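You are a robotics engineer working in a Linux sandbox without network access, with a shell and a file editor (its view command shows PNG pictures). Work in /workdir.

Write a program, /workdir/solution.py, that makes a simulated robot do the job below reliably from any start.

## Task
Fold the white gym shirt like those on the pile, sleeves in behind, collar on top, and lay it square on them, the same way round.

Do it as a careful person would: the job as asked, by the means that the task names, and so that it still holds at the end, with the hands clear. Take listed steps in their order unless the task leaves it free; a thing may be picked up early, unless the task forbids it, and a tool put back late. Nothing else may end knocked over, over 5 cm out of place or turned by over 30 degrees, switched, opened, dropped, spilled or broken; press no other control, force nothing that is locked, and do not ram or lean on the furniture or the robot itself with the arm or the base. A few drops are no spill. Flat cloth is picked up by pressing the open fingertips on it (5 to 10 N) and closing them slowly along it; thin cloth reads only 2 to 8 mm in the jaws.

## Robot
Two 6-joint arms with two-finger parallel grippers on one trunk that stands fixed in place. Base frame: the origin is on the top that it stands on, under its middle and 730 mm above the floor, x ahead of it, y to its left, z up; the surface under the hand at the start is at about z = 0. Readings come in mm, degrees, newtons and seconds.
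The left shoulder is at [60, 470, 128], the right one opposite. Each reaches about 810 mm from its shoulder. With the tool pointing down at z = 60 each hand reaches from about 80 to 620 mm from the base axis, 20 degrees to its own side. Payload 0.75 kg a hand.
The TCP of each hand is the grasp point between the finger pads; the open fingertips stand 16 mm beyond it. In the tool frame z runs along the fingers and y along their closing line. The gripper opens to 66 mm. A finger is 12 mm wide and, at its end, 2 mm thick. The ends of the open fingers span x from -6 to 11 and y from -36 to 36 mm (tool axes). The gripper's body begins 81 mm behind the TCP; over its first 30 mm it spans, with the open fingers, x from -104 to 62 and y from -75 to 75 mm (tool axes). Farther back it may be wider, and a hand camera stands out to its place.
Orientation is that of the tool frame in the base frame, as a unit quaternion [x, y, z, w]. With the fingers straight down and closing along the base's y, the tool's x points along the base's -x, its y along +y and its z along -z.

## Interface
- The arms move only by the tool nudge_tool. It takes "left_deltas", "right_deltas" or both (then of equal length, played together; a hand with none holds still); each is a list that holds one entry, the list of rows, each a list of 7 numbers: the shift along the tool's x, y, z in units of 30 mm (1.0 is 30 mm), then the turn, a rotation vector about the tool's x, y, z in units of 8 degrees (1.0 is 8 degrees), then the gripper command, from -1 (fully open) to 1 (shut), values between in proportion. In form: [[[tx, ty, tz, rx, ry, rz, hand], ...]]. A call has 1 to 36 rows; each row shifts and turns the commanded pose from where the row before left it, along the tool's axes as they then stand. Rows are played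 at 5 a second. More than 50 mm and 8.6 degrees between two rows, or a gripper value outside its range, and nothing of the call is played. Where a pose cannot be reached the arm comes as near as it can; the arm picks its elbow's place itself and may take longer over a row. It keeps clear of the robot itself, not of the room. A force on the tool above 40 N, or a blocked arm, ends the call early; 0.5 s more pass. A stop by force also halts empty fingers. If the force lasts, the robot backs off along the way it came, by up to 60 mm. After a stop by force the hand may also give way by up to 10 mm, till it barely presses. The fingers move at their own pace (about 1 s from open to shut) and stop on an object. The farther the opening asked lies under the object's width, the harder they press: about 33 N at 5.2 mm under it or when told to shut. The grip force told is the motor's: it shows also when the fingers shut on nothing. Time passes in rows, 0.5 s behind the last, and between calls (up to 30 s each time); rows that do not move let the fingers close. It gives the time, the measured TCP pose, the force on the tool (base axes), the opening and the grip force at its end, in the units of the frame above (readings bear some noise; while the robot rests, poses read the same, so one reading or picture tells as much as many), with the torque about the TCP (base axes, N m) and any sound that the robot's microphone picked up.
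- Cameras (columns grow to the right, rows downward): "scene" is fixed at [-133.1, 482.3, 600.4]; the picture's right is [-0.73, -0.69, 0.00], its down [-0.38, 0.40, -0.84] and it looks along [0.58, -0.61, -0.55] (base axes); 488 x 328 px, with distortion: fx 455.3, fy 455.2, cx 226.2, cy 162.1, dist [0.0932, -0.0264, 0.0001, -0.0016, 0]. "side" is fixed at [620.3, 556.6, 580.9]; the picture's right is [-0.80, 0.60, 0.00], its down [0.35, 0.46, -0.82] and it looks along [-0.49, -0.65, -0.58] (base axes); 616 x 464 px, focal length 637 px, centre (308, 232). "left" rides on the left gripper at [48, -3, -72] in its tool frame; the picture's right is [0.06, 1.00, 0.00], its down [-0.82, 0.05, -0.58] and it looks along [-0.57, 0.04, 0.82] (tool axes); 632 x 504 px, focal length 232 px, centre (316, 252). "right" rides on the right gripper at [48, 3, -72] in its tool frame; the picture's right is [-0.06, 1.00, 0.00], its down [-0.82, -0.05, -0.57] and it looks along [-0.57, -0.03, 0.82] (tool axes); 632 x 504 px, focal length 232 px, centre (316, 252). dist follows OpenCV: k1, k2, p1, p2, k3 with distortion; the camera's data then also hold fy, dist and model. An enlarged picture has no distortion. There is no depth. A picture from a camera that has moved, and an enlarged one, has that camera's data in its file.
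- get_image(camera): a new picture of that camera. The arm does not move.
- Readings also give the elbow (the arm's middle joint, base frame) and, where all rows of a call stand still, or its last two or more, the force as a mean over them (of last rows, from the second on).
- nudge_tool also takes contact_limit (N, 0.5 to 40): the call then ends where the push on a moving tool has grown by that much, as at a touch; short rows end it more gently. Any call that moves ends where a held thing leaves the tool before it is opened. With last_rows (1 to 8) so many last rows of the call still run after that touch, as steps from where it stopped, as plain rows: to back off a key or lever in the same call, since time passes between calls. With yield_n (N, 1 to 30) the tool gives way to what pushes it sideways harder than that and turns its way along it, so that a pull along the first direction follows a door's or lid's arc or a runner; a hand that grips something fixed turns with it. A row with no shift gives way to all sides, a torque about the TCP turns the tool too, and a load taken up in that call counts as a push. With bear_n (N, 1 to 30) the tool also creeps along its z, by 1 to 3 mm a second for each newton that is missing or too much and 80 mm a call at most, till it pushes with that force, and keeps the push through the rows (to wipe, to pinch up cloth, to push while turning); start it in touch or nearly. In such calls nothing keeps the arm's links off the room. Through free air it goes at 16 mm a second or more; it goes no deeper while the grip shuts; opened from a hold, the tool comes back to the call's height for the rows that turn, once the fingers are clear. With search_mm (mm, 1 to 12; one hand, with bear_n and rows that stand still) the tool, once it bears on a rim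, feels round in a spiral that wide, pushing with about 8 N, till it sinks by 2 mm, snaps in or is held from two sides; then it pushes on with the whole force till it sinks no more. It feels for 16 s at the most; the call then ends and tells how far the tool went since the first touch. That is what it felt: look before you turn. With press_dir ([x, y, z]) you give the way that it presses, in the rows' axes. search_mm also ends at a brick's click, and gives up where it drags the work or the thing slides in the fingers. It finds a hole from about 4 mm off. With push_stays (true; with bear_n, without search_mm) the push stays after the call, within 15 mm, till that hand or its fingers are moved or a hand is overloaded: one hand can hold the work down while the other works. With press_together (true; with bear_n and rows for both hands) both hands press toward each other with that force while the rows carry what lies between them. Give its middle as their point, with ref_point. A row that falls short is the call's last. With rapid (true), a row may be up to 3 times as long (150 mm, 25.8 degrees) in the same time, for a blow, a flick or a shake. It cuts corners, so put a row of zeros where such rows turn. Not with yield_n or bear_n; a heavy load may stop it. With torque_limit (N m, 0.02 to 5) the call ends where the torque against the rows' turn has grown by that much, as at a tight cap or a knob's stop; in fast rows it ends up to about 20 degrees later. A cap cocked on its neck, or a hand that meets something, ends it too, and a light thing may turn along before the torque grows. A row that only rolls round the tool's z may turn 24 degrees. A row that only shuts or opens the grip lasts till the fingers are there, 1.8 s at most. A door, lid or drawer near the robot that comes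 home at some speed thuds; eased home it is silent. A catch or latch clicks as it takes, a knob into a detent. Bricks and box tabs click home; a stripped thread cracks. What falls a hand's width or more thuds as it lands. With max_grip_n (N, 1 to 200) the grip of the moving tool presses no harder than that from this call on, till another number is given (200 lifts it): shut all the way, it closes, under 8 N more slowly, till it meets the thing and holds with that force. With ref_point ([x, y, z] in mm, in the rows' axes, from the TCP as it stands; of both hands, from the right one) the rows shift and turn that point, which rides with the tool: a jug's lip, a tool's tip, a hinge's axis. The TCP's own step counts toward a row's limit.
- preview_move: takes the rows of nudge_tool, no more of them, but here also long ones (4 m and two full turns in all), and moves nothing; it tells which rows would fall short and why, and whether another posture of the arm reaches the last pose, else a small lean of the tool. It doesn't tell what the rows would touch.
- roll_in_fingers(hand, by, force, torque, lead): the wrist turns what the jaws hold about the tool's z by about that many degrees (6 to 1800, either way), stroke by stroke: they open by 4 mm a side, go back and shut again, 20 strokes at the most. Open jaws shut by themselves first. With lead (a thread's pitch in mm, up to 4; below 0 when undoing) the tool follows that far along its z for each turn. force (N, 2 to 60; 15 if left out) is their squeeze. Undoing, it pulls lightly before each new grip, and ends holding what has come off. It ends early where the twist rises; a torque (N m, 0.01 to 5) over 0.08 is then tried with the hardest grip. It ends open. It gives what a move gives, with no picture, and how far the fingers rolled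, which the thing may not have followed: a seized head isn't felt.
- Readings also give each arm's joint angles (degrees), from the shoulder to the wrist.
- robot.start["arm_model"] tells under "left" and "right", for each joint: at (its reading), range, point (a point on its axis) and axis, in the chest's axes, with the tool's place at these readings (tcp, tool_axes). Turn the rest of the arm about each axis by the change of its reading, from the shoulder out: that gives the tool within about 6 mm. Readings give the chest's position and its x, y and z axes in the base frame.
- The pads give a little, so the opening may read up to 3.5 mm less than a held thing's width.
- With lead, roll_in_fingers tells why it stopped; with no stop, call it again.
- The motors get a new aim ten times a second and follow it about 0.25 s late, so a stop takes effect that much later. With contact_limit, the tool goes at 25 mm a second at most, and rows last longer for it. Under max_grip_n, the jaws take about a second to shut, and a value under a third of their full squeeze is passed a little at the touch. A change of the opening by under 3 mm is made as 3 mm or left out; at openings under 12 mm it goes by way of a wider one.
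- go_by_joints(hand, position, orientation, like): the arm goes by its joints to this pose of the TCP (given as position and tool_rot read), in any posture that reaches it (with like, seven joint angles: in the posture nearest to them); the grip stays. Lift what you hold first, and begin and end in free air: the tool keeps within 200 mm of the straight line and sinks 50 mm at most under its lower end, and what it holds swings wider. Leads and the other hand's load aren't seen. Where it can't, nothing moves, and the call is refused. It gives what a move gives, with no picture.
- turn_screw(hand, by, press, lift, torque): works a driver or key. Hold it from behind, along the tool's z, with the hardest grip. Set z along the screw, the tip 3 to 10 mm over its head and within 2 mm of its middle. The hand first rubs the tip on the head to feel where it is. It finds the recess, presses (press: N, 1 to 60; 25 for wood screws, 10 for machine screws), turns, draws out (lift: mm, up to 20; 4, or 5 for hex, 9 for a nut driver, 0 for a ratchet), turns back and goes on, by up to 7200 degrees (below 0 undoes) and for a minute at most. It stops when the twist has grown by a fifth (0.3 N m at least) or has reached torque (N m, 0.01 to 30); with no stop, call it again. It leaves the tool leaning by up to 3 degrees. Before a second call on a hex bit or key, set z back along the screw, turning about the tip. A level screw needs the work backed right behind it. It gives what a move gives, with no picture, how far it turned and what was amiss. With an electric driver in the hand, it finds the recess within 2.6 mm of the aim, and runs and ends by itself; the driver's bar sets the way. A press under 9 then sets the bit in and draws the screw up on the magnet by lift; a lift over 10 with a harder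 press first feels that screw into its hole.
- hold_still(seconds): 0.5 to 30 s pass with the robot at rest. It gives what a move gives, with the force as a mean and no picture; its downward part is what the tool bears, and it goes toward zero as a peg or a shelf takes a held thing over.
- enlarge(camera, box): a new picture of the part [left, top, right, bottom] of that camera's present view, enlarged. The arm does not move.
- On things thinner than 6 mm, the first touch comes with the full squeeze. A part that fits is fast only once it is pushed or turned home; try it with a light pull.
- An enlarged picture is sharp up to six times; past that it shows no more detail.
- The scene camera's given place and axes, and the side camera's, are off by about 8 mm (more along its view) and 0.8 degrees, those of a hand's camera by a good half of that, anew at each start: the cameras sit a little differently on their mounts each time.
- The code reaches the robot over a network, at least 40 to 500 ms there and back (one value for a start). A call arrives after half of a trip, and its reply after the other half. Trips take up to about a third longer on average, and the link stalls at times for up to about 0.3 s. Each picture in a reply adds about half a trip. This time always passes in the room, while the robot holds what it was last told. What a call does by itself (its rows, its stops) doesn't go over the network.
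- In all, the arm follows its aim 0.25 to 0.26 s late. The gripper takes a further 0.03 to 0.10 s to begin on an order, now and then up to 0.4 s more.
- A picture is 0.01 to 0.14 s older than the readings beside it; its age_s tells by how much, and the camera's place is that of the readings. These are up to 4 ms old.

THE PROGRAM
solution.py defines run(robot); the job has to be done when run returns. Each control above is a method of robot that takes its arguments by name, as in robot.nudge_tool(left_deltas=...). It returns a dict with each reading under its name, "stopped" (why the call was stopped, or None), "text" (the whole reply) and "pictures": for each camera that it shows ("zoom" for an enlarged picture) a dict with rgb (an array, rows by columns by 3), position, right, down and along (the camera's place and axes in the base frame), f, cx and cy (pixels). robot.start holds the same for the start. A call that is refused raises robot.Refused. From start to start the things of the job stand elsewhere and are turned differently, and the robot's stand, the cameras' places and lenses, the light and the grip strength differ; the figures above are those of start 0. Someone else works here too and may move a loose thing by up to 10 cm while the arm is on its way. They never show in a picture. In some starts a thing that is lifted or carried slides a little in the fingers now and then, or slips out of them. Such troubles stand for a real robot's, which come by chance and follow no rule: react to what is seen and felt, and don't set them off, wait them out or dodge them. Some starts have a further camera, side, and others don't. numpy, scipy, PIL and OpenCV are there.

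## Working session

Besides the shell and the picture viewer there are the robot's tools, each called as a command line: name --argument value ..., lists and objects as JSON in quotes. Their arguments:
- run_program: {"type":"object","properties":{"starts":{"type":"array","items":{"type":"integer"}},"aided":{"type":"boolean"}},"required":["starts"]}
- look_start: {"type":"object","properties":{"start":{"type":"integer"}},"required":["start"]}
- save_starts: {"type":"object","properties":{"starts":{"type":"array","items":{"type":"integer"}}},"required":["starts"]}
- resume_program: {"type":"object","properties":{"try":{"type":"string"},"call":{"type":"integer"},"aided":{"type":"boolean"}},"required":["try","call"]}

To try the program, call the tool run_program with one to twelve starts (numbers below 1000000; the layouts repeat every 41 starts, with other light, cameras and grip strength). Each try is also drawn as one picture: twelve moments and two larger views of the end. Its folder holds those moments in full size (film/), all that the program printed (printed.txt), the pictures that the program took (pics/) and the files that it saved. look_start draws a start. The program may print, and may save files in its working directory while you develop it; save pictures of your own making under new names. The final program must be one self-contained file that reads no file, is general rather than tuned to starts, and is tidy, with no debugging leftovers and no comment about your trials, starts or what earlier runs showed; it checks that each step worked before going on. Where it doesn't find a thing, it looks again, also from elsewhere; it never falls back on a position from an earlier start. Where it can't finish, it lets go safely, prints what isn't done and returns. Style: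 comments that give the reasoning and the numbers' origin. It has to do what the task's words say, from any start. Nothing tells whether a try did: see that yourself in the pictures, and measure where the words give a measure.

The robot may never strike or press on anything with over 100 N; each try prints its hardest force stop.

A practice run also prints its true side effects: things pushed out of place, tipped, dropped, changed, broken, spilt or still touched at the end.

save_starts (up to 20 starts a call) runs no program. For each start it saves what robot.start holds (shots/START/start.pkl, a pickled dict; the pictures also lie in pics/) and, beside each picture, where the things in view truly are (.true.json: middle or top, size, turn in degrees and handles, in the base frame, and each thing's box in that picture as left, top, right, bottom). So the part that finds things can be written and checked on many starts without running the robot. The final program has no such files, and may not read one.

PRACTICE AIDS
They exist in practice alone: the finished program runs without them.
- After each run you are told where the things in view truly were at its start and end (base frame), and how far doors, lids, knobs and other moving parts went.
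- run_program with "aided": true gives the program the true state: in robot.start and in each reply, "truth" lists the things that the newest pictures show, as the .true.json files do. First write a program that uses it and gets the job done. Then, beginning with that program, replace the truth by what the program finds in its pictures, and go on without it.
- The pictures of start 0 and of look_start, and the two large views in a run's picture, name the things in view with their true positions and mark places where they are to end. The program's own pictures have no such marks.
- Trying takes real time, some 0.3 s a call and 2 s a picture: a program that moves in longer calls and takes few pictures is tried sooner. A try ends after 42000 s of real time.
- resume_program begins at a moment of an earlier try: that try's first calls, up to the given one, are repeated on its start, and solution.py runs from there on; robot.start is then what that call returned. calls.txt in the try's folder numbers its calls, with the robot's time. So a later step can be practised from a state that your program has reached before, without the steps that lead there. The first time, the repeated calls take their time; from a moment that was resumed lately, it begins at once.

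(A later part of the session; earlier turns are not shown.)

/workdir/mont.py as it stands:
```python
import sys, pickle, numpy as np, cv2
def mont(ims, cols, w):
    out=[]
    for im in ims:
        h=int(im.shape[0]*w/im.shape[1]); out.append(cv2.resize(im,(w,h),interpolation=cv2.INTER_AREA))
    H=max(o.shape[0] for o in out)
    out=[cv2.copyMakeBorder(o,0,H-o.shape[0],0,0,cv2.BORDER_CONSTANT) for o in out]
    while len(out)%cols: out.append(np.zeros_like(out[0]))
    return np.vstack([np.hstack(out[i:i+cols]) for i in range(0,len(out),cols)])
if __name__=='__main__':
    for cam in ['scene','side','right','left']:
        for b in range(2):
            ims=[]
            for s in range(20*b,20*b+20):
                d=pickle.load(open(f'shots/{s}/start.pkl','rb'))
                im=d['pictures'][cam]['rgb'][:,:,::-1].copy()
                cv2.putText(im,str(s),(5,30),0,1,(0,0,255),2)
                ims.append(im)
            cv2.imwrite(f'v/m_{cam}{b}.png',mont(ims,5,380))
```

run_program --starts '[862224,682482,45753,713931,154971,520119,186406,501688,36122,16827,957945,287081]'

```text
start 862224: the program ran to its end; ended at 206 s after 119 calls; force stops 0; side effects: none; picture: runs/070_start862224/film.png
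truly, at the start (base frame, mm): white gym shirt middle [365.0, 84.0, 2.0], its own corners (two of the hem, then the upper outer ends) [[169.0, -123.0, 2.0], [106.0, 204.0, 2.0], [430.0, 354.0, 3.0], [525.0, -142.0, 3.0]], the middle of its top edge [564.0, 123.0, 2.0], 100% lying open; folded gym shirt middle [386.0, -349.0, 31.0], turned -83.0 degrees; folded gym shirt middle [400.0, -351.0, 10.0], turned -86.0 degrees; peg basket middle [362.0, 520.0, 35.0], turned -90.0 degrees
truly, at the end (base frame, mm): white gym shirt middle [375.0, -353.0, 54.0], its own corners (two of the hem, then the upper outer ends) [[450.0, -310.0, 51.0], [439.0, -381.0, 53.0], [415.0, -296.0, 51.0], [411.0, -362.0, 50.0]], the middle of its top edge [491.0, -340.0, 43.0], 28% lying open; folded gym shirt middle [386.0, -349.0, 31.0], turned -83.0 degrees; peg basket middle [362.0, 520.0, 35.0], turned -90.0 degrees; folded gym shirt middle [400.0, -351.0, 10.0], turned -86.0 degrees
The shirt lies folded on the pile.

start 682482: the program ran to its end; ended at 166 s after 119 calls; force stops 0; side effects: none; picture: runs/070_start682482/film.png
truly, at the start (base frame, mm): white gym shirt middle [435.0, 48.0, 2.0], its own corners (two of the hem, then the upper outer ends) [[192.0, -101.0, 2.0], [216.0, 231.0, 2.0], [567.0, 292.0, 3.0], [532.0, -211.0, 3.0]], the middle of its top edge [637.0, 34.0, 2.0], 100% lying open; folded gym shirt middle [191.0, -239.0, 31.0], turned -98.0 degrees; folded gym shirt middle [199.0, -254.0, 10.0], turned -101.0 degrees; peg basket middle [362.0, 520.0, 35.0], turned -90.0 degrees
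truly, at the end (base frame, mm): white gym shirt middle [183.0, -235.0, 53.0], its own corners (two of the hem, then the upper outer ends) [[261.0, -219.0, 50.0], [255.0, -289.0, 50.0], [206.0, -207.0, 49.0], [231.0, -277.0, 56.0]], the middle of its top edge [304.0, -262.0, 41.0], 30% lying open; folded gym shirt middle [188.0, -239.0, 31.0], turned -98.0 degrees; folded gym shirt middle [199.0, -254.0, 10.0], turned -101.0 degrees; peg basket middle [362.0, 520.0, 35.0], turned -90.0 degrees
The shirt lies folded on the pile.

start 45753: the program ran to its end; ended at 211 s after 120 calls; force stops 0; side effects: none; picture: runs/070_start45753/film.png
truly, at the start (base frame, mm): white gym shirt middle [416.0, 43.0, 2.0], its own corners (two of the hem, then the upper outer ends) [[193.0, -134.0, 2.0], [177.0, 199.0, 2.0], [519.0, 301.0, 3.0], [543.0, -203.0, 3.0]], the middle of its top edge [619.0, 53.0, 2.0], 100% lying open; folded gym shirt middle [287.0, -295.0, 31.0], turned -95.0 degrees; folded gym shirt middle [297.0, -308.0, 10.0], turned -98.0 degrees; peg basket middle [362.0, 520.0, 35.0], turned -90.0 degrees
truly, at the end (base frame, mm): white gym shirt middle [277.0, -291.0, 54.0], its own corners (two of the hem, then the upper outer ends) [[359.0, -271.0, 50.0], [352.0, -322.0, 51.0], [284.0, -296.0, 47.0], [314.0, -348.0, 59.0]], the middle of its top edge [392.0, -311.0, 46.0], 27% lying open; folded gym shirt middle [282.0, -294.0, 31.0], turned -94.0 degrees; folded gym shirt middle [297.0, -308.0, 10.0], turned -98.0 degrees; peg basket middle [362.0, 520.0, 35.0], turned -90.0 degrees
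The shirt lies folded on the pile.

start 713931: the program ran to its end; ended at 177 s after 119 calls; force stops 0; side effects: none; picture: runs/070_start713931/film.png
truly, at the start (base frame, mm): white gym shirt middle [401.0, 69.0, 2.0], its own corners (two of the hem, then the upper outer ends) [[178.0, -109.0, 2.0], [161.0, 224.0, 2.0], [503.0, 327.0, 3.0], [529.0, -177.0, 3.0]], the middle of its top edge [604.0, 80.0, 2.0], 100% lying open; folded gym shirt middle [321.0, -321.0, 31.0], turned -92.0 degrees; folded gym shirt middle [331.0, -331.0, 10.0], turned -94.0 degrees; peg basket middle [312.0, 470.0, 35.0], turned -90.0 degrees
truly, at the end (base frame, mm): white gym shirt middle [316.0, -323.0, 53.0], its own corners (two of the hem, then the upper outer ends) [[408.0, -293.0, 51.0], [395.0, -359.0, 50.0], [359.0, -277.0, 51.0], [350.0, -377.0, 58.0]], the middle of its top edge [431.0, -325.0, 43.0], 27% lying open; peg basket middle [312.0, 470.0, 35.0], turned -90.0 degrees; folded gym shirt middle [321.0, -321.0, 31.0], turned -92.0 degrees; folded gym shirt middle [331.0, -331.0, 10.0], turned -94.0 degrees
The shirt lies folded on the pile.

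start 154971: the program ran to its end; ended at 174 s after 121 calls; force stops 0; side effects: none; picture: runs/070_start154971/film.png
truly, at the start (base frame, mm): white gym shirt middle [380.0, 185.0, 2.0], its own corners (two of the hem, then the upper outer ends) [[195.0, -33.0, 2.0], [115.0, 290.0, 2.0], [431.0, 457.0, 3.0], [552.0, -33.0, 3.0]], the middle of its top edge [577.0, 233.0, 2.0], 100% lying open; folded gym shirt middle [168.0, -194.0, 31.0], turned -120.0 degrees; peg basket middle [312.0, 570.0, 35.0], turned -90.0 degrees; folded gym shirt middle [171.0, -202.0, 10.0], turned -122.0 degrees
truly, at the end (base frame, mm): white gym shirt middle [160.0, -190.0, 53.0], its own corners (two of the hem, then the upper outer ends) [[253.0, -198.0, 51.0], [208.0, -266.0, 51.0], [160.0, -216.0, 48.0], [177.0, -245.0, 59.0]], the middle of its top edge [252.0, -257.0, 43.0], 30% lying open; folded gym shirt middle [171.0, -199.0, 31.0], turned -118.0 degrees; folded gym shirt middle [172.0, -204.0, 10.0], turned -123.0 degrees; peg basket middle [312.0, 570.0, 35.0], turned -90.0 degrees
The shirt lies folded on the pile.

start 520119: the program ran to its end; ended at 167 s after 119 calls; force stops 0; side effects: none; picture: runs/070_start520119/film.png
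truly, at the start (base frame, mm): white gym shirt middle [378.0, 128.0, 2.0], its own corners (two of the hem, then the upper outer ends) [[140.0, -30.0, 2.0], [153.0, 303.0, 2.0], [503.0, 376.0, 3.0], [483.0, -129.0, 3.0]], the middle of its top edge [581.0, 120.0, 2.0], 100% lying open; folded gym shirt middle [211.0, -167.0, 31.0], turned -68.0 degrees; folded gym shirt middle [224.0, -169.0, 10.0], turned -71.0 degrees; peg basket middle [362.0, 570.0, 35.0], turned -90.0 degrees
truly, at the end (base frame, mm): white gym shirt middle [202.0, -178.0, 53.0], its own corners (two of the hem, then the upper outer ends) [[276.0, -129.0, 51.0], [294.0, -197.0, 50.0], [235.0, -123.0, 51.0], [256.0, -209.0, 55.0]], the middle of its top edge [312.0, -144.0, 43.0], 29% lying open; folded gym shirt middle [211.0, -167.0, 31.0], turned -68.0 degrees; folded gym shirt middle [224.0, -169.0, 10.0], turned -71.0 degrees; peg basket middle [362.0, 570.0, 35.0], turned -90.0 degrees
The shirt lies folded on the pile.

start 186406: the program ran to its end; ended at 168 s after 123 calls; force stops 1, the hardest at 40 N; side effects: none; picture: runs/070_start186406/film.png
truly, at the start (base frame, mm): white gym shirt middle [344.0, 62.0, 2.0], its own corners (two of the hem, then the upper outer ends) [[106.0, -95.0, 2.0], [120.0, 238.0, 2.0], [470.0, 309.0, 3.0], [448.0, -195.0, 3.0]], the middle of its top edge [547.0, 53.0, 2.0], 100% lying open; folded gym shirt middle [274.0, -377.0, 31.0], turned -79.0 degrees; folded gym shirt middle [288.0, -376.0, 10.0], turned -82.0 degrees; peg basket middle [362.0, 520.0, 35.0], turned -90.0 degrees
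truly, at the end (base frame, mm): white gym shirt middle [269.0, -380.0, 54.0], its own corners (two of the hem, then the upper outer ends) [[353.0, -345.0, 53.0], [355.0, -401.0, 51.0], [276.0, -403.0, 46.0], [312.0, -430.0, 55.0]], the middle of its top edge [378.0, -360.0, 43.0], 27% lying open; folded gym shirt middle [274.0, -377.0, 31.0], turned -79.0 degrees; folded gym shirt middle [288.0, -376.0, 10.0], turned -82.0 degrees; peg basket middle [362.0, 520.0, 35.0], turned -90.0 degrees
The shirt lies folded on the pile.

start 501688: the program ran to its end; ended at 198 s after 119 calls; force stops 0; side effects: none; picture: runs/070_start501688/film.png
truly, at the start (base frame, mm): white gym shirt middle [365.0, 170.0, 2.0], its own corners (two of the hem, then the upper outer ends) [[207.0, -67.0, 2.0], [89.0, 245.0, 2.0], [383.0, 447.0, 3.0], [561.0, -26.0, 3.0]], the middle of its top edge [555.0, 242.0, 2.0], 100% lying open; peg basket middle [312.0, 570.0, 35.0], turned -90.0 degrees; folded gym shirt middle [259.0, -235.0, 31.0], turned -82.0 degrees; folded gym shirt middle [273.0, -236.0, 10.0], turned -84.0 degrees
truly, at the end (base frame, mm): white gym shirt middle [249.0, -240.0, 53.0], its own corners (two of the hem, then the upper outer ends) [[321.0, -193.0, 50.0], [323.0, -268.0, 50.0], [252.0, -297.0, 50.0], [297.0, -277.0, 64.0]], the middle of its top edge [368.0, -224.0, 43.0], 29% lying open; folded gym shirt middle [259.0, -235.0, 31.0], turned -82.0 degrees; folded gym shirt middle [273.0, -236.0, 10.0], turned -84.0 degrees; peg basket middle [312.0, 570.0, 35.0], turned -90.0 degrees
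The shirt lies folded on the pile.

start 36122: the program ran to its end; ended at 218 s after 127 calls; force stops 0; side effects: none; picture: runs/070_start36122/film.png
truly, at the start (base frame, mm): white gym shirt middle [416.0, 35.0, 2.0], its own corners (two of the hem, then the upper outer ends) [[214.0, -167.0, 2.0], [161.0, 162.0, 2.0], [488.0, 302.0, 3.0], [570.0, -195.0, 3.0]], the middle of its top edge [616.0, 68.0, 2.0], 100% lying open; peg basket middle [312.0, 470.0, 35.0], turned -90.0 degrees; folded gym shirt middle [399.0, -407.0, 31.0], turned -75.0 degrees; folded gym shirt middle [413.0, -406.0, 10.0], turned -78.0 degrees
truly, at the end (base frame, mm): white gym shirt middle [356.0, -415.0, 54.0], its own corners (two of the hem, then the upper outer ends) [[421.0, -356.0, 50.0], [438.0, -419.0, 49.0], [379.0, -358.0, 51.0], [395.0, -434.0, 55.0]], the middle of its top edge [467.0, -379.0, 43.0], 28% lying open; peg basket middle [312.0, 470.0, 35.0], turned -90.0 degrees; folded gym shirt middle [371.0, -415.0, 31.0], turned -75.0 degrees; folded gym shirt middle [384.0, -414.0, 10.0], turned -78.0 degrees
The shirt lies folded on the pile.

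start 16827: the program ran to its end; ended at 172 s after 131 calls; force stops 0; side effects: none; picture: runs/070_start16827/film.png
truly, at the start (base frame, mm): white gym shirt middle [290.0, 126.0, 2.0], its own corners (two of the hem, then the upper outer ends) [[83.0, -70.0, 2.0], [38.0, 260.0, 2.0], [370.0, 391.0, 3.0], [437.0, -109.0, 3.0]], the middle of its top edge [491.0, 153.0, 2.0], 100% lying open; peg basket middle [312.0, 570.0, 35.0], turned -90.0 degrees; folded gym shirt middle [139.0, -260.0, 31.0], turned -98.0 degrees; folded gym shirt middle [148.0, -276.0, 10.0], turned -101.0 degrees
truly, at the end (base frame, mm): white gym shirt middle [95.0, -254.0, 52.0], its own corners (two of the hem, then the upper outer ends) [[184.0, -232.0, 51.0], [160.0, -297.0, 54.0], [107.0, -267.0, 46.0], [119.0, -312.0, 55.0]], the middle of its top edge [204.0, -286.0, 43.0], 27% lying open; folded gym shirt middle [139.0, -260.0, 31.0], turned -98.0 degrees; folded gym shirt middle [148.0, -276.0, 10.0], turned -101.0 degrees; peg basket middle [312.0, 570.0, 35.0], turned -90.0 degrees
The shirt lies folded on the pile.

start 957945: the program ran to its end; ended at 156 s after 119 calls; force stops 0; side effects: none; picture: runs/070_start957945/film.png
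truly, at the start (base frame, mm): white gym shirt middle [356.0, 144.0, 2.0], its own corners (two of the hem, then the upper outer ends) [[94.0, 31.0, 2.0], [166.0, 356.0, 2.0], [522.0, 365.0, 3.0], [414.0, -127.0, 3.0]], the middle of its top edge [554.0, 100.0, 2.0], 100% lying open; folded gym shirt middle [298.0, -245.0, 31.0], turned -100.0 degrees; folded gym shirt middle [306.0, -259.0, 10.0], turned -102.0 degrees; peg basket middle [362.0, 570.0, 35.0], turned -90.0 degrees
truly, at the end (base frame, mm): white gym shirt middle [285.0, -239.0, 54.0], its own corners (two of the hem, then the upper outer ends) [[380.0, -227.0, 52.0], [368.0, -280.0, 52.0], [275.0, -203.0, 52.0], [330.0, -296.0, 59.0]], the middle of its top edge [397.0, -258.0, 43.0], 27% lying open; folded gym shirt middle [297.0, -245.0, 31.0], turned -100.0 degrees; folded gym shirt middle [306.0, -259.0, 10.0], turned -102.0 degrees; peg basket middle [362.0, 570.0, 35.0], turned -90.0 degrees
The shirt lies folded on the pile.

start 287081: the program ran to its end; ended at 203 s after 119 calls; force stops 0; side effects: none; picture: runs/070_start287081/film.png
truly, at the start (base frame, mm): white gym shirt middle [374.0, 99.0, 2.0], its own corners (two of the hem, then the upper outer ends) [[119.0, -28.0, 2.0], [172.0, 301.0, 2.0], [528.0, 329.0, 3.0], [447.0, -169.0, 3.0]], the middle of its top edge [574.0, 66.0, 2.0], 100% lying open; folded gym shirt middle [140.0, -264.0, 31.0], turned -115.0 degrees; folded gym shirt middle [144.0, -270.0, 10.0], turned -118.0 degrees; peg basket middle [312.0, 470.0, 35.0], turned -90.0 degrees
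truly, at the end (base frame, mm): white gym shirt middle [129.0, -252.0, 53.0], its own corners (two of the hem, then the upper outer ends) [[223.0, -249.0, 50.0], [186.0, -318.0, 50.0], [184.0, -229.0, 50.0], [142.0, -316.0, 55.0]], the middle of its top edge [236.0, -303.0, 43.0], 29% lying open; peg basket middle [312.0, 470.0, 35.0], turned -90.0 degrees; folded gym shirt middle [140.0, -264.0, 31.0], turned -115.0 degrees; folded gym shirt middle [144.0, -270.0, 10.0], turned -118.0 degrees
The shirt lies folded on the pile.
```

save_starts --starts '[862224,682482,45753,713931,154971,520119,186406,501688,36122,16827,957945,287081]'

```text
shots/862224: start.pkl, pics/000_scene.true.json, pics/000_right.true.json, pics/000_left.true.json, pics/000_side.true.json
shots/682482: start.pkl, pics/000_scene.true.json, pics/000_right.true.json, pics/000_left.true.json, pics/000_side.true.json
shots/45753: start.pkl, pics/000_scene.true.json, pics/000_right.true.json, pics/000_left.true.json, pics/000_side.true.json
shots/713931: start.pkl, pics/000_scene.true.json, pics/000_right.true.json, pics/000_left.true.json, pics/000_side.true.json
shots/154971: start.pkl, pics/000_scene.true.json, pics/000_right.true.json, pics/000_left.true.json, pics/000_side.true.json
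shots/520119: start.pkl, pics/000_scene.true.json, pics/000_right.true.json, pics/000_left.true.json, pics/000_side.true.json
shots/186406: start.pkl, pics/000_scene.true.json, pics/000_right.true.json, pics/000_left.true.json, pics/000_side.true.json
shots/501688: start.pkl, pics/000_scene.true.json, pics/000_right.true.json, pics/000_left.true.json, pics/000_side.true.json
shots/36122: start.pkl, pics/000_scene.true.json, pics/000_right.true.json, pics/000_left.true.json, pics/000_side.true.json
shots/16827: start.pkl, pics/000_scene.true.json, pics/000_right.true.json, pics/000_left.true.json, pics/000_side.true.json
shots/957945: start.pkl, pics/000_scene.true.json, pics/000_right.true.json, pics/000_left.true.json, pics/000_side.true.json
shots/287081: start.pkl, pics/000_scene.true.json, pics/000_right.true.json, pics/000_left.true.json, pics/000_side.true.json
```

```bash
cd /workdir && cmp solution.py final_062.py && echo same; ls runs | tail -12; cat meas.py
```

```text
same
070_start154971
070_start16827
070_start186406
070_start287081
070_start36122
070_start45753
070_start501688
070_start520119
070_start682482
070_start713931
070_start862224
070_start957945
# meas.py RUN : clean builds: calibrate from pics/, then measure the final outline against the pile's last seen pose
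import sys,pickle,glob,json,os,re,io,contextlib
exec(''.join(l for f in ('p1_core.py','p2_vision.py') for l in open(f) if '# DEV' not in l))
from mont import mont
from PIL import Image
def pic(f):
    j=json.load(open(f[:-4]+'.json')); j={k:np.array(v) if isinstance(v,list) else v for k,v in j.items()}
    return dict(j,rgb=np.array(Image.open(f).convert('RGB')))
def load(d):
    s=d.split('start')[1]; st=pickle.load(open(f'shots/{s}/start.pkl','rb'))
    arms={h:Arm(h,st) for h in HANDS}
    F=[f for f in sorted(glob.glob(f'{d}/pics/*.png')) if re.search(r'/\d+_(left|right)\.png',f) and '/000_' not in f]
    V=lambda f:View(pic(f),arms[re.search('_(left|right).png',f).group(1)])
    views=[V(f) for f in F[:12]]; pose,half=survey_shirt(views)
    return arms,F,V,half
if __name__=='__main__':
  ims=[]
  for d in sorted(sum((glob.glob(f'runs/{r}*') for r in sys.argv[1].split('+')),[])):
    arms,F,V,half=load(d); R=[f for f in F if 'right' in f]; last=V(R[-1])
    # the last picture from about the same place shows the bare pile
    bare=[f for f in R[6:-5] if np.linalg.norm(pic(f)['position']-pic(R[-1])['position'])<45][-1]
    pos,ax=last.camera(); near=arms['right'].links(last.angles)[2][0][:2]
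    pile,size=find_pile([V(bare)],half,near,60)
    g=np.stack(np.meshgrid(np.arange(155,-155,-1.),np.arange(135,-135,-1.),indexing='ij'),-1)
    P=np.dstack([place(pile,g),np.full(g.shape[:2],54)])
    li=last.sample(last.light,P); m=ndimage.binary_fill_holes((last.sample(last.cloth,P)>.5)&(li>.62*np.median(li[90:220,70:200]))); lab,_=ndimage.label(ndimage.binary_opening(m,np.ones((3,3)))); m=lab==lab[155,135]
    u,v=g[m].T; e=[u.max()-114.5,v.max()-94.5,-u.min()-114.5,-v.min()-94.5]
    print(d[5:],'size %3.0f x %3.0f'%(np.ptp(u),np.ptp(v)),'past collar/left/near/right',*['%3.0f'%x for x in e],open(f'{d}/printed.txt').read().strip()[:60])
    im=last.sample(pic(R[-1])['rgb'],P); im=np.clip(im*235./np.percentile(im,97),0,255)/255; im=(255*im**1.4).astype(np.uint8)[...,::-1].copy()
    cv2.rectangle(im,(135-94,155-114),(135+94,155+114),(0,200,0),1); cv2.putText(im,d[5:].replace('start',''),(3,14),0,0.5,(0,255,255),1); ims.append(im)
  cv2.imwrite('v/show.png',mont(ims,6,270))
```

```bash
cd /workdir && timeout 200 python3 meas.py 070; tail -45 runs/070_start16827/calls.txt | cut -c1-150; grep -n -i "stop\|force" runs/070_start186406/calls.txt | cut -c1-220 | head
```

```text
070_start154971 size 236 x 209 past collar/left/near/right  -6   6  12  14 The shirt lies folded on the pile.
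070_start16827 size 251 x 196 past collar/left/near/right -12  -0  34   8 The shirt lies folded on the pile.
070_start186406 size 228 x 192 past collar/left/near/right   0  -2  -2   4 The shirt lies folded on the pile.
070_start287081 size 234 x 196 past collar/left/near/right  -4   8   8  -0 The shirt lies folded on the pile.
070_start36122 size 242 x 197 past collar/left/near/right  -0  14  14  -6 The shirt lies folded on the pile.
070_start45753 size 236 x 186 past collar/left/near/right  -0   0   8  -4 The shirt lies folded on the pile.
070_start501688 size 240 x 195 past collar/left/near/right   2   2   8   4 The shirt lies folded on the pile.
070_start520119 size 242 x 211 past collar/left/near/right   0   2  12  20 The shirt lies folded on the pile.
070_start682482 size 239 x 202 past collar/left/near/right   6   8   4   4 The shirt lies folded on the pile.
070_start713931 size 234 x 196 past collar/left/near/right   4   0   2   6 The shirt lies folded on the pile.
070_start862224 size 239 x 186 past collar/left/near/right   2  -4   8   2 The shirt lies folded on the pile.
070_start957945 size 234 x 201 past collar/left/near/right  -2  12   6   0 The shirt lies folded on the pile.
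87 130.9 s nudge_tool
88 130.9 s get_image
89 134.2 s nudge_tool
90 134.2 s get_image
91 136.5 s nudge_tool
92 136.5 s get_image
93 137.8 s nudge_tool
94 140.1 s nudge_tool
95 141.9 s nudge_tool
96 143.3 s nudge_tool
97 143.3 s preview_move
98 144.3 s nudge_tool
99 144.3 s get_image
100 145.4 s nudge_tool
101 145.4 s get_image
102 146.5 s nudge_tool
103 146.5 s get_image
104 147.6 s nudge_tool
105 147.6 s get_image
106 148.7 s nudge_tool
107 148.7 s get_image
108 149.8 s nudge_tool
109 149.8 s get_image
110 150.9 s nudge_tool
111 151.0 s get_image
112 152.1 s nudge_tool
113 152.2 s get_image
114 153.2 s nudge_tool
115 154.0 s nudge_tool
116 154.1 s preview_move
117 154.1 s preview_move
118 158.1 s nudge_tool
119 158.2 s get_image
120 160.0 s nudge_tool
121 161.2 s nudge_tool
122 163.7 s nudge_tool
123 165.5 s nudge_tool
124 166.5 s nudge_tool
125 166.5 s preview_move
126 167.5 s nudge_tool
127 168.3 s nudge_tool
128 168.3 s preview_move
129 168.4 s preview_move
130 172.1 s nudge_tool
131 172.2 s get_image
```

View /workdir/v/show.png

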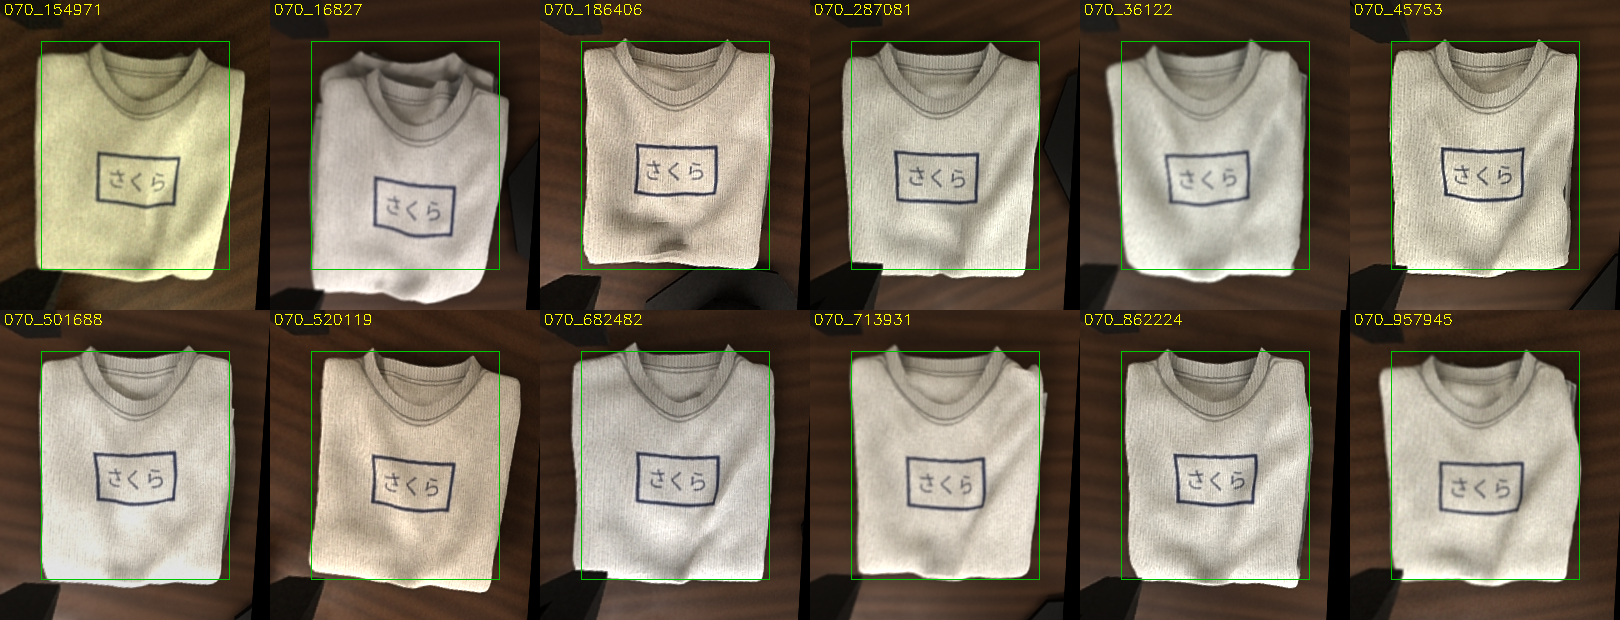

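View /workdir/runs/070_start16827/film.png

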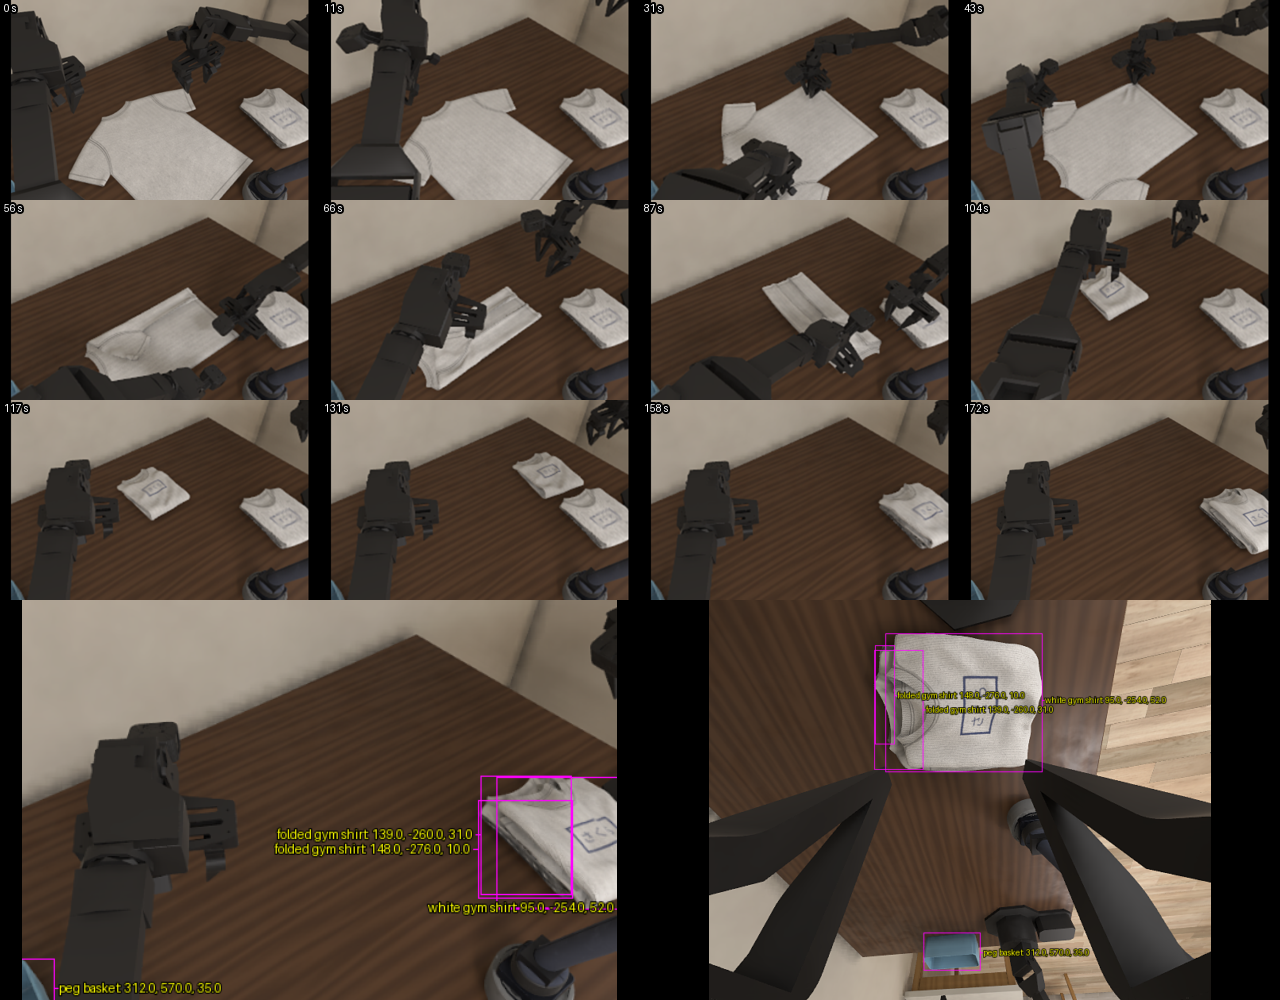

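```bash
cd /workdir && cat build.py; ls *.py | tr '\n' ' '; echo; grep -n "^def \|^class \|    def " solution.py | sed -n 1,200p
```

```text
# usage: build.py [final]  -> solution.py = parts (+ dev + variants from variants.py)
import pickle,sys
parts=''.join(open(f).read() for f in ('p1_core.py','p2_vision.py','p3_plan.py','p4_job.py'))
if sys.argv[1:]==['final']:
    open('solution.py','w').write(''.join(l for l in parts.splitlines(True) if not l.rstrip().endswith('# DEV'))); sys.exit()
ns={}; exec(open('variants.py').read(),ns)
keys={}
for s,v in ns['VAR'].items():
    d=pickle.load(open(f'shots/{s}/start.pkl','rb')); keys[(d['left_position'][0],d['right_position'][1])]=v
src=parts+open('dev.py').read()+f"""
VAR={keys!r}
_run2=run
def run(robot):
    v=VAR.get((robot.start['left_position'][0],robot.start['right_position'][1]),''); print(v)
    exec({ns.get('ALL','')!r}, globals()); exec(v, globals())
    _run2(robot)
"""
open('solution.py','w').write(src); print(list(ns['VAR']))
bk.py build.py dev.py dl.py e1.py e2.py e3.py e4.py e5.py final_062.py fv.py fv2.py geo0.py geo1.py geo2.py geo3.py geo4.py geo5.py geo6.py hm.py hv.py hz.py lg.py lib0.py lib1.py lib2.py lv.py meas.py mkstate.py mock.py mont.py ob.py old_carry.py old_dev_run024.py old_p2_run057.py old_p2_run059.py old_p3_run013.py old_p3_run020.py old_p3_run022.py old_p3_run024.py old_p3_run054.py old_p4_run012.py old_p4_run013.py old_p4_run014.py old_p4_run019.py old_p4_run020.py old_p4_run022.py old_p4_run024.py old_p4_run039.py old_p4_run044.py old_p4_run054.py old_p4_run057.py old_p4_run058.py old_p4_run059.py old_p4_run060.py p1_core.py p2_vision.py p3_plan.py p4_job.py pk.py pk2.py pl.py pv.py pv2.py rb.py rv.py rw.py seq.py show.py sl.py solution.py solution_keep.py sv.py sv2.py t1.py t10.py t11.py t12.py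 t13.py t14.py t15.py t16.py t17.py t18.py t19.py t2.py t20.py t21.py t22.py t23.py t24.py t25.py t26.py t27.py t28.py t3.py t30.py t31.py t32.py t33.py t34.py t4.py t5.py t6.py t7.py t8.py t9.py t_.py t_a.py t_b.py t_c.py tl.py tools_overview.py variants.py 
35:class Trouble(Exception):
39:class Again(Exception):
43:class Slipped(Again):
49:def rot(axis, degrees):
54:def rot_y(degrees):
59:def rot_z(degrees):
64:def turn_vector(matrix):
69:def heading(degrees):
73:def bearing(vector):
77:def wrap(degrees):
81:def at_height(xy, z):
85:def tool(yaw, lean=0.0):
92:def tipped(axes, toward, degrees):
97:def place(pose, points):
102:def unplace(pose, points):
107:def along_outline(polygon, step):
117:class Arm:
123:    def __init__(self, name, start):
145:    def read(self, reply):
150:    def angles(self, tip, axes):
161:    def links(self, q):
170:    def shifted(self, pose, change):
174:    def pose(self):
178:    def as_read(self, step):
182:    def camera(self, pose, errors=None):
189:    def slack(self, tip, axes):
199:    def spine(self, pose):
205:def between(a, b, share):
211:def effort(a, b):
216:def line(a, b, rows):
221:def rows_of(steps):
228:class Rig:
234:    def __init__(self, robot):
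238:    def step(self, hand):
242:    def play(self, tracks, **options):
255:    def _call(self, told, options):
263:    def allows(self, hand, steps):
269:    def route(self, hand, start, goal, height):
273:        def raised(step):
288:    def travel(self, goals, height=TRAVEL_Z, first=None):
298:    def _travel_tracks(self, goals, height, first):
321:def cell_of(points):
326:def plan_mask(polygon):
332:class View:
335:    def __init__(self, picture, arm):
343:    def camera(self, errors=None):
347:    def pixels(self, points):
354:    def sample(self, image, points):
358:    def plan(self, image, z):
362:    def shows(self, points, z):
368:    def _sort(self, rgb):
394:    def _trace(self, blue):
403:        def across(image, offsets):
416:    def edge_points(self, z, errors=None, rays=None):
424:def votes(views, z):
429:def search(views, polygon, z, turns, near=None, radius=0.0, without=None):
455:def fit_outline(views, outline, guess, spread, z, gates, bulge=0.0, about=None, calibrate=False):
467:    def errors(x, view):
470:    def counted(points):
473:    def sides(x):
498:        def edges(x):
501:        def misfit(x, points):
533:def mirrored(half):
537:def survey_shirt(views):
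554:def folded_outline(half, sides=(None, None), end=(0.0, 0.0)):
569:def pile_outline(half, length, width):
579:def find_pile(views, half, near, radius, size=None, without=None):
605:def top_shift(view_before, pose_before, view, pose, free_to):
620:def likeness(model, other):
624:    def marks(view, pose, z, more):
634:class Table:
643:    def __init__(self, views, shoulders):
659:    def set_pile(self, polygon):
665:    def room(self, points):
669:    def headroom(self, tip, axes):
684:def backed(step, distance):
689:def across(axes, outward):
694:def beyond(value, limit, scale):
699:def farthest(polygon, a, b):
704:def plan_spot(table, polygon, now, turn, needs):
711:    def cost(origins, extra):
730:def plan_path(table, polygon, start, goal):
737:    def poses(shares, bulge, delay):
755:def plan_contact(arm, path, best, spots):
764:def drag_track(arm, path, spot, creep, z, opening):
778:def hand_gap(a, b):
784:def strain(arm, table, steps):
791:def plan_hands(arms, table, outward, arc, track):
813:    def total(choice):
820:class Arc(NamedTuple):
833:def fold_track(arm, grip, landing, hold, outward, arc, shares):
856:def view_step(arm, centre, swing=0.0, yaw=None, height=250.0):
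911:def open_hand(tip, yaw, lean):
915:class Job:
918:    def __init__(self, robot):
931:    def radius(self):
935:    def persist(self, step, *args):
946:    def snap(self, hands):
949:    def survey(self):
970:    def outline(self):
975:    def covered(self):
979:    def middle(self):
983:    def measure(self, loose):
987:        def give(fold):
998:        def unpack(p):
1009:    def look(self, first=None, loose=(), hands=HANDS, yaw=None):
1027:    def offsets(self, points, radius):
1045:    def over_pile(self):
1051:    def look_at_pile(self):
1064:    def set_pile(self, pose):
1068:    def overhang(self, view, side, z, most, percentile=50):
1082:    def press(self, steps, force):
1093:    def stroke(self, tracks, force):
1100:    def drag(self, path, contacts, opening, force, yaw=None):
1113:    def slide(self, turn, needs, best, aside):
1132:    def nip(self, steps, outward, least):
1149:    def pinch(self, grips, axes, outward, jaws, correct=(1, 1), floor=0.0):
1173:    def release(self, hands, opening=26.0):
1181:    def fold(self, grips, landings, way, arc, correct=(1, 1)):
1187:        def track(hand, hold, shares):
1211:    def side_grips(self, k, corners=None):
1217:    def crease(self, k):
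1225:    def turn_in(self, k, grips, correct):
1237:    def fold_side(self, k):
1247:    def strays(self, k):
1266:    def tuck_in(self, k):
1281:    def shoulder_grips(self):
1292:    def fold_collar(self):
1315:    def smooth(self):
1329:    def beyond_pile(self):
1333:    def shove(self, start, end):
1353:    def make_room(self):
1361:    def line_up(self):
1380:    def take_end(self, on_pile):
1385:    def has_room(self, step):
1389:    def follow_pile(self, shift):
1396:    def trail(self, view, u):
1406:    def draw_on(self):
1412:        def over(u, z, tilt):
1421:        def pull(u, z, tilt):
1427:        def nearest():
1461:    def wipe_off(self):
1477:    def shortfall(self):
1490:    def lay(self):
1512:    def finish(self):
1531:    def let_go(self):
1541:def run(robot):
```

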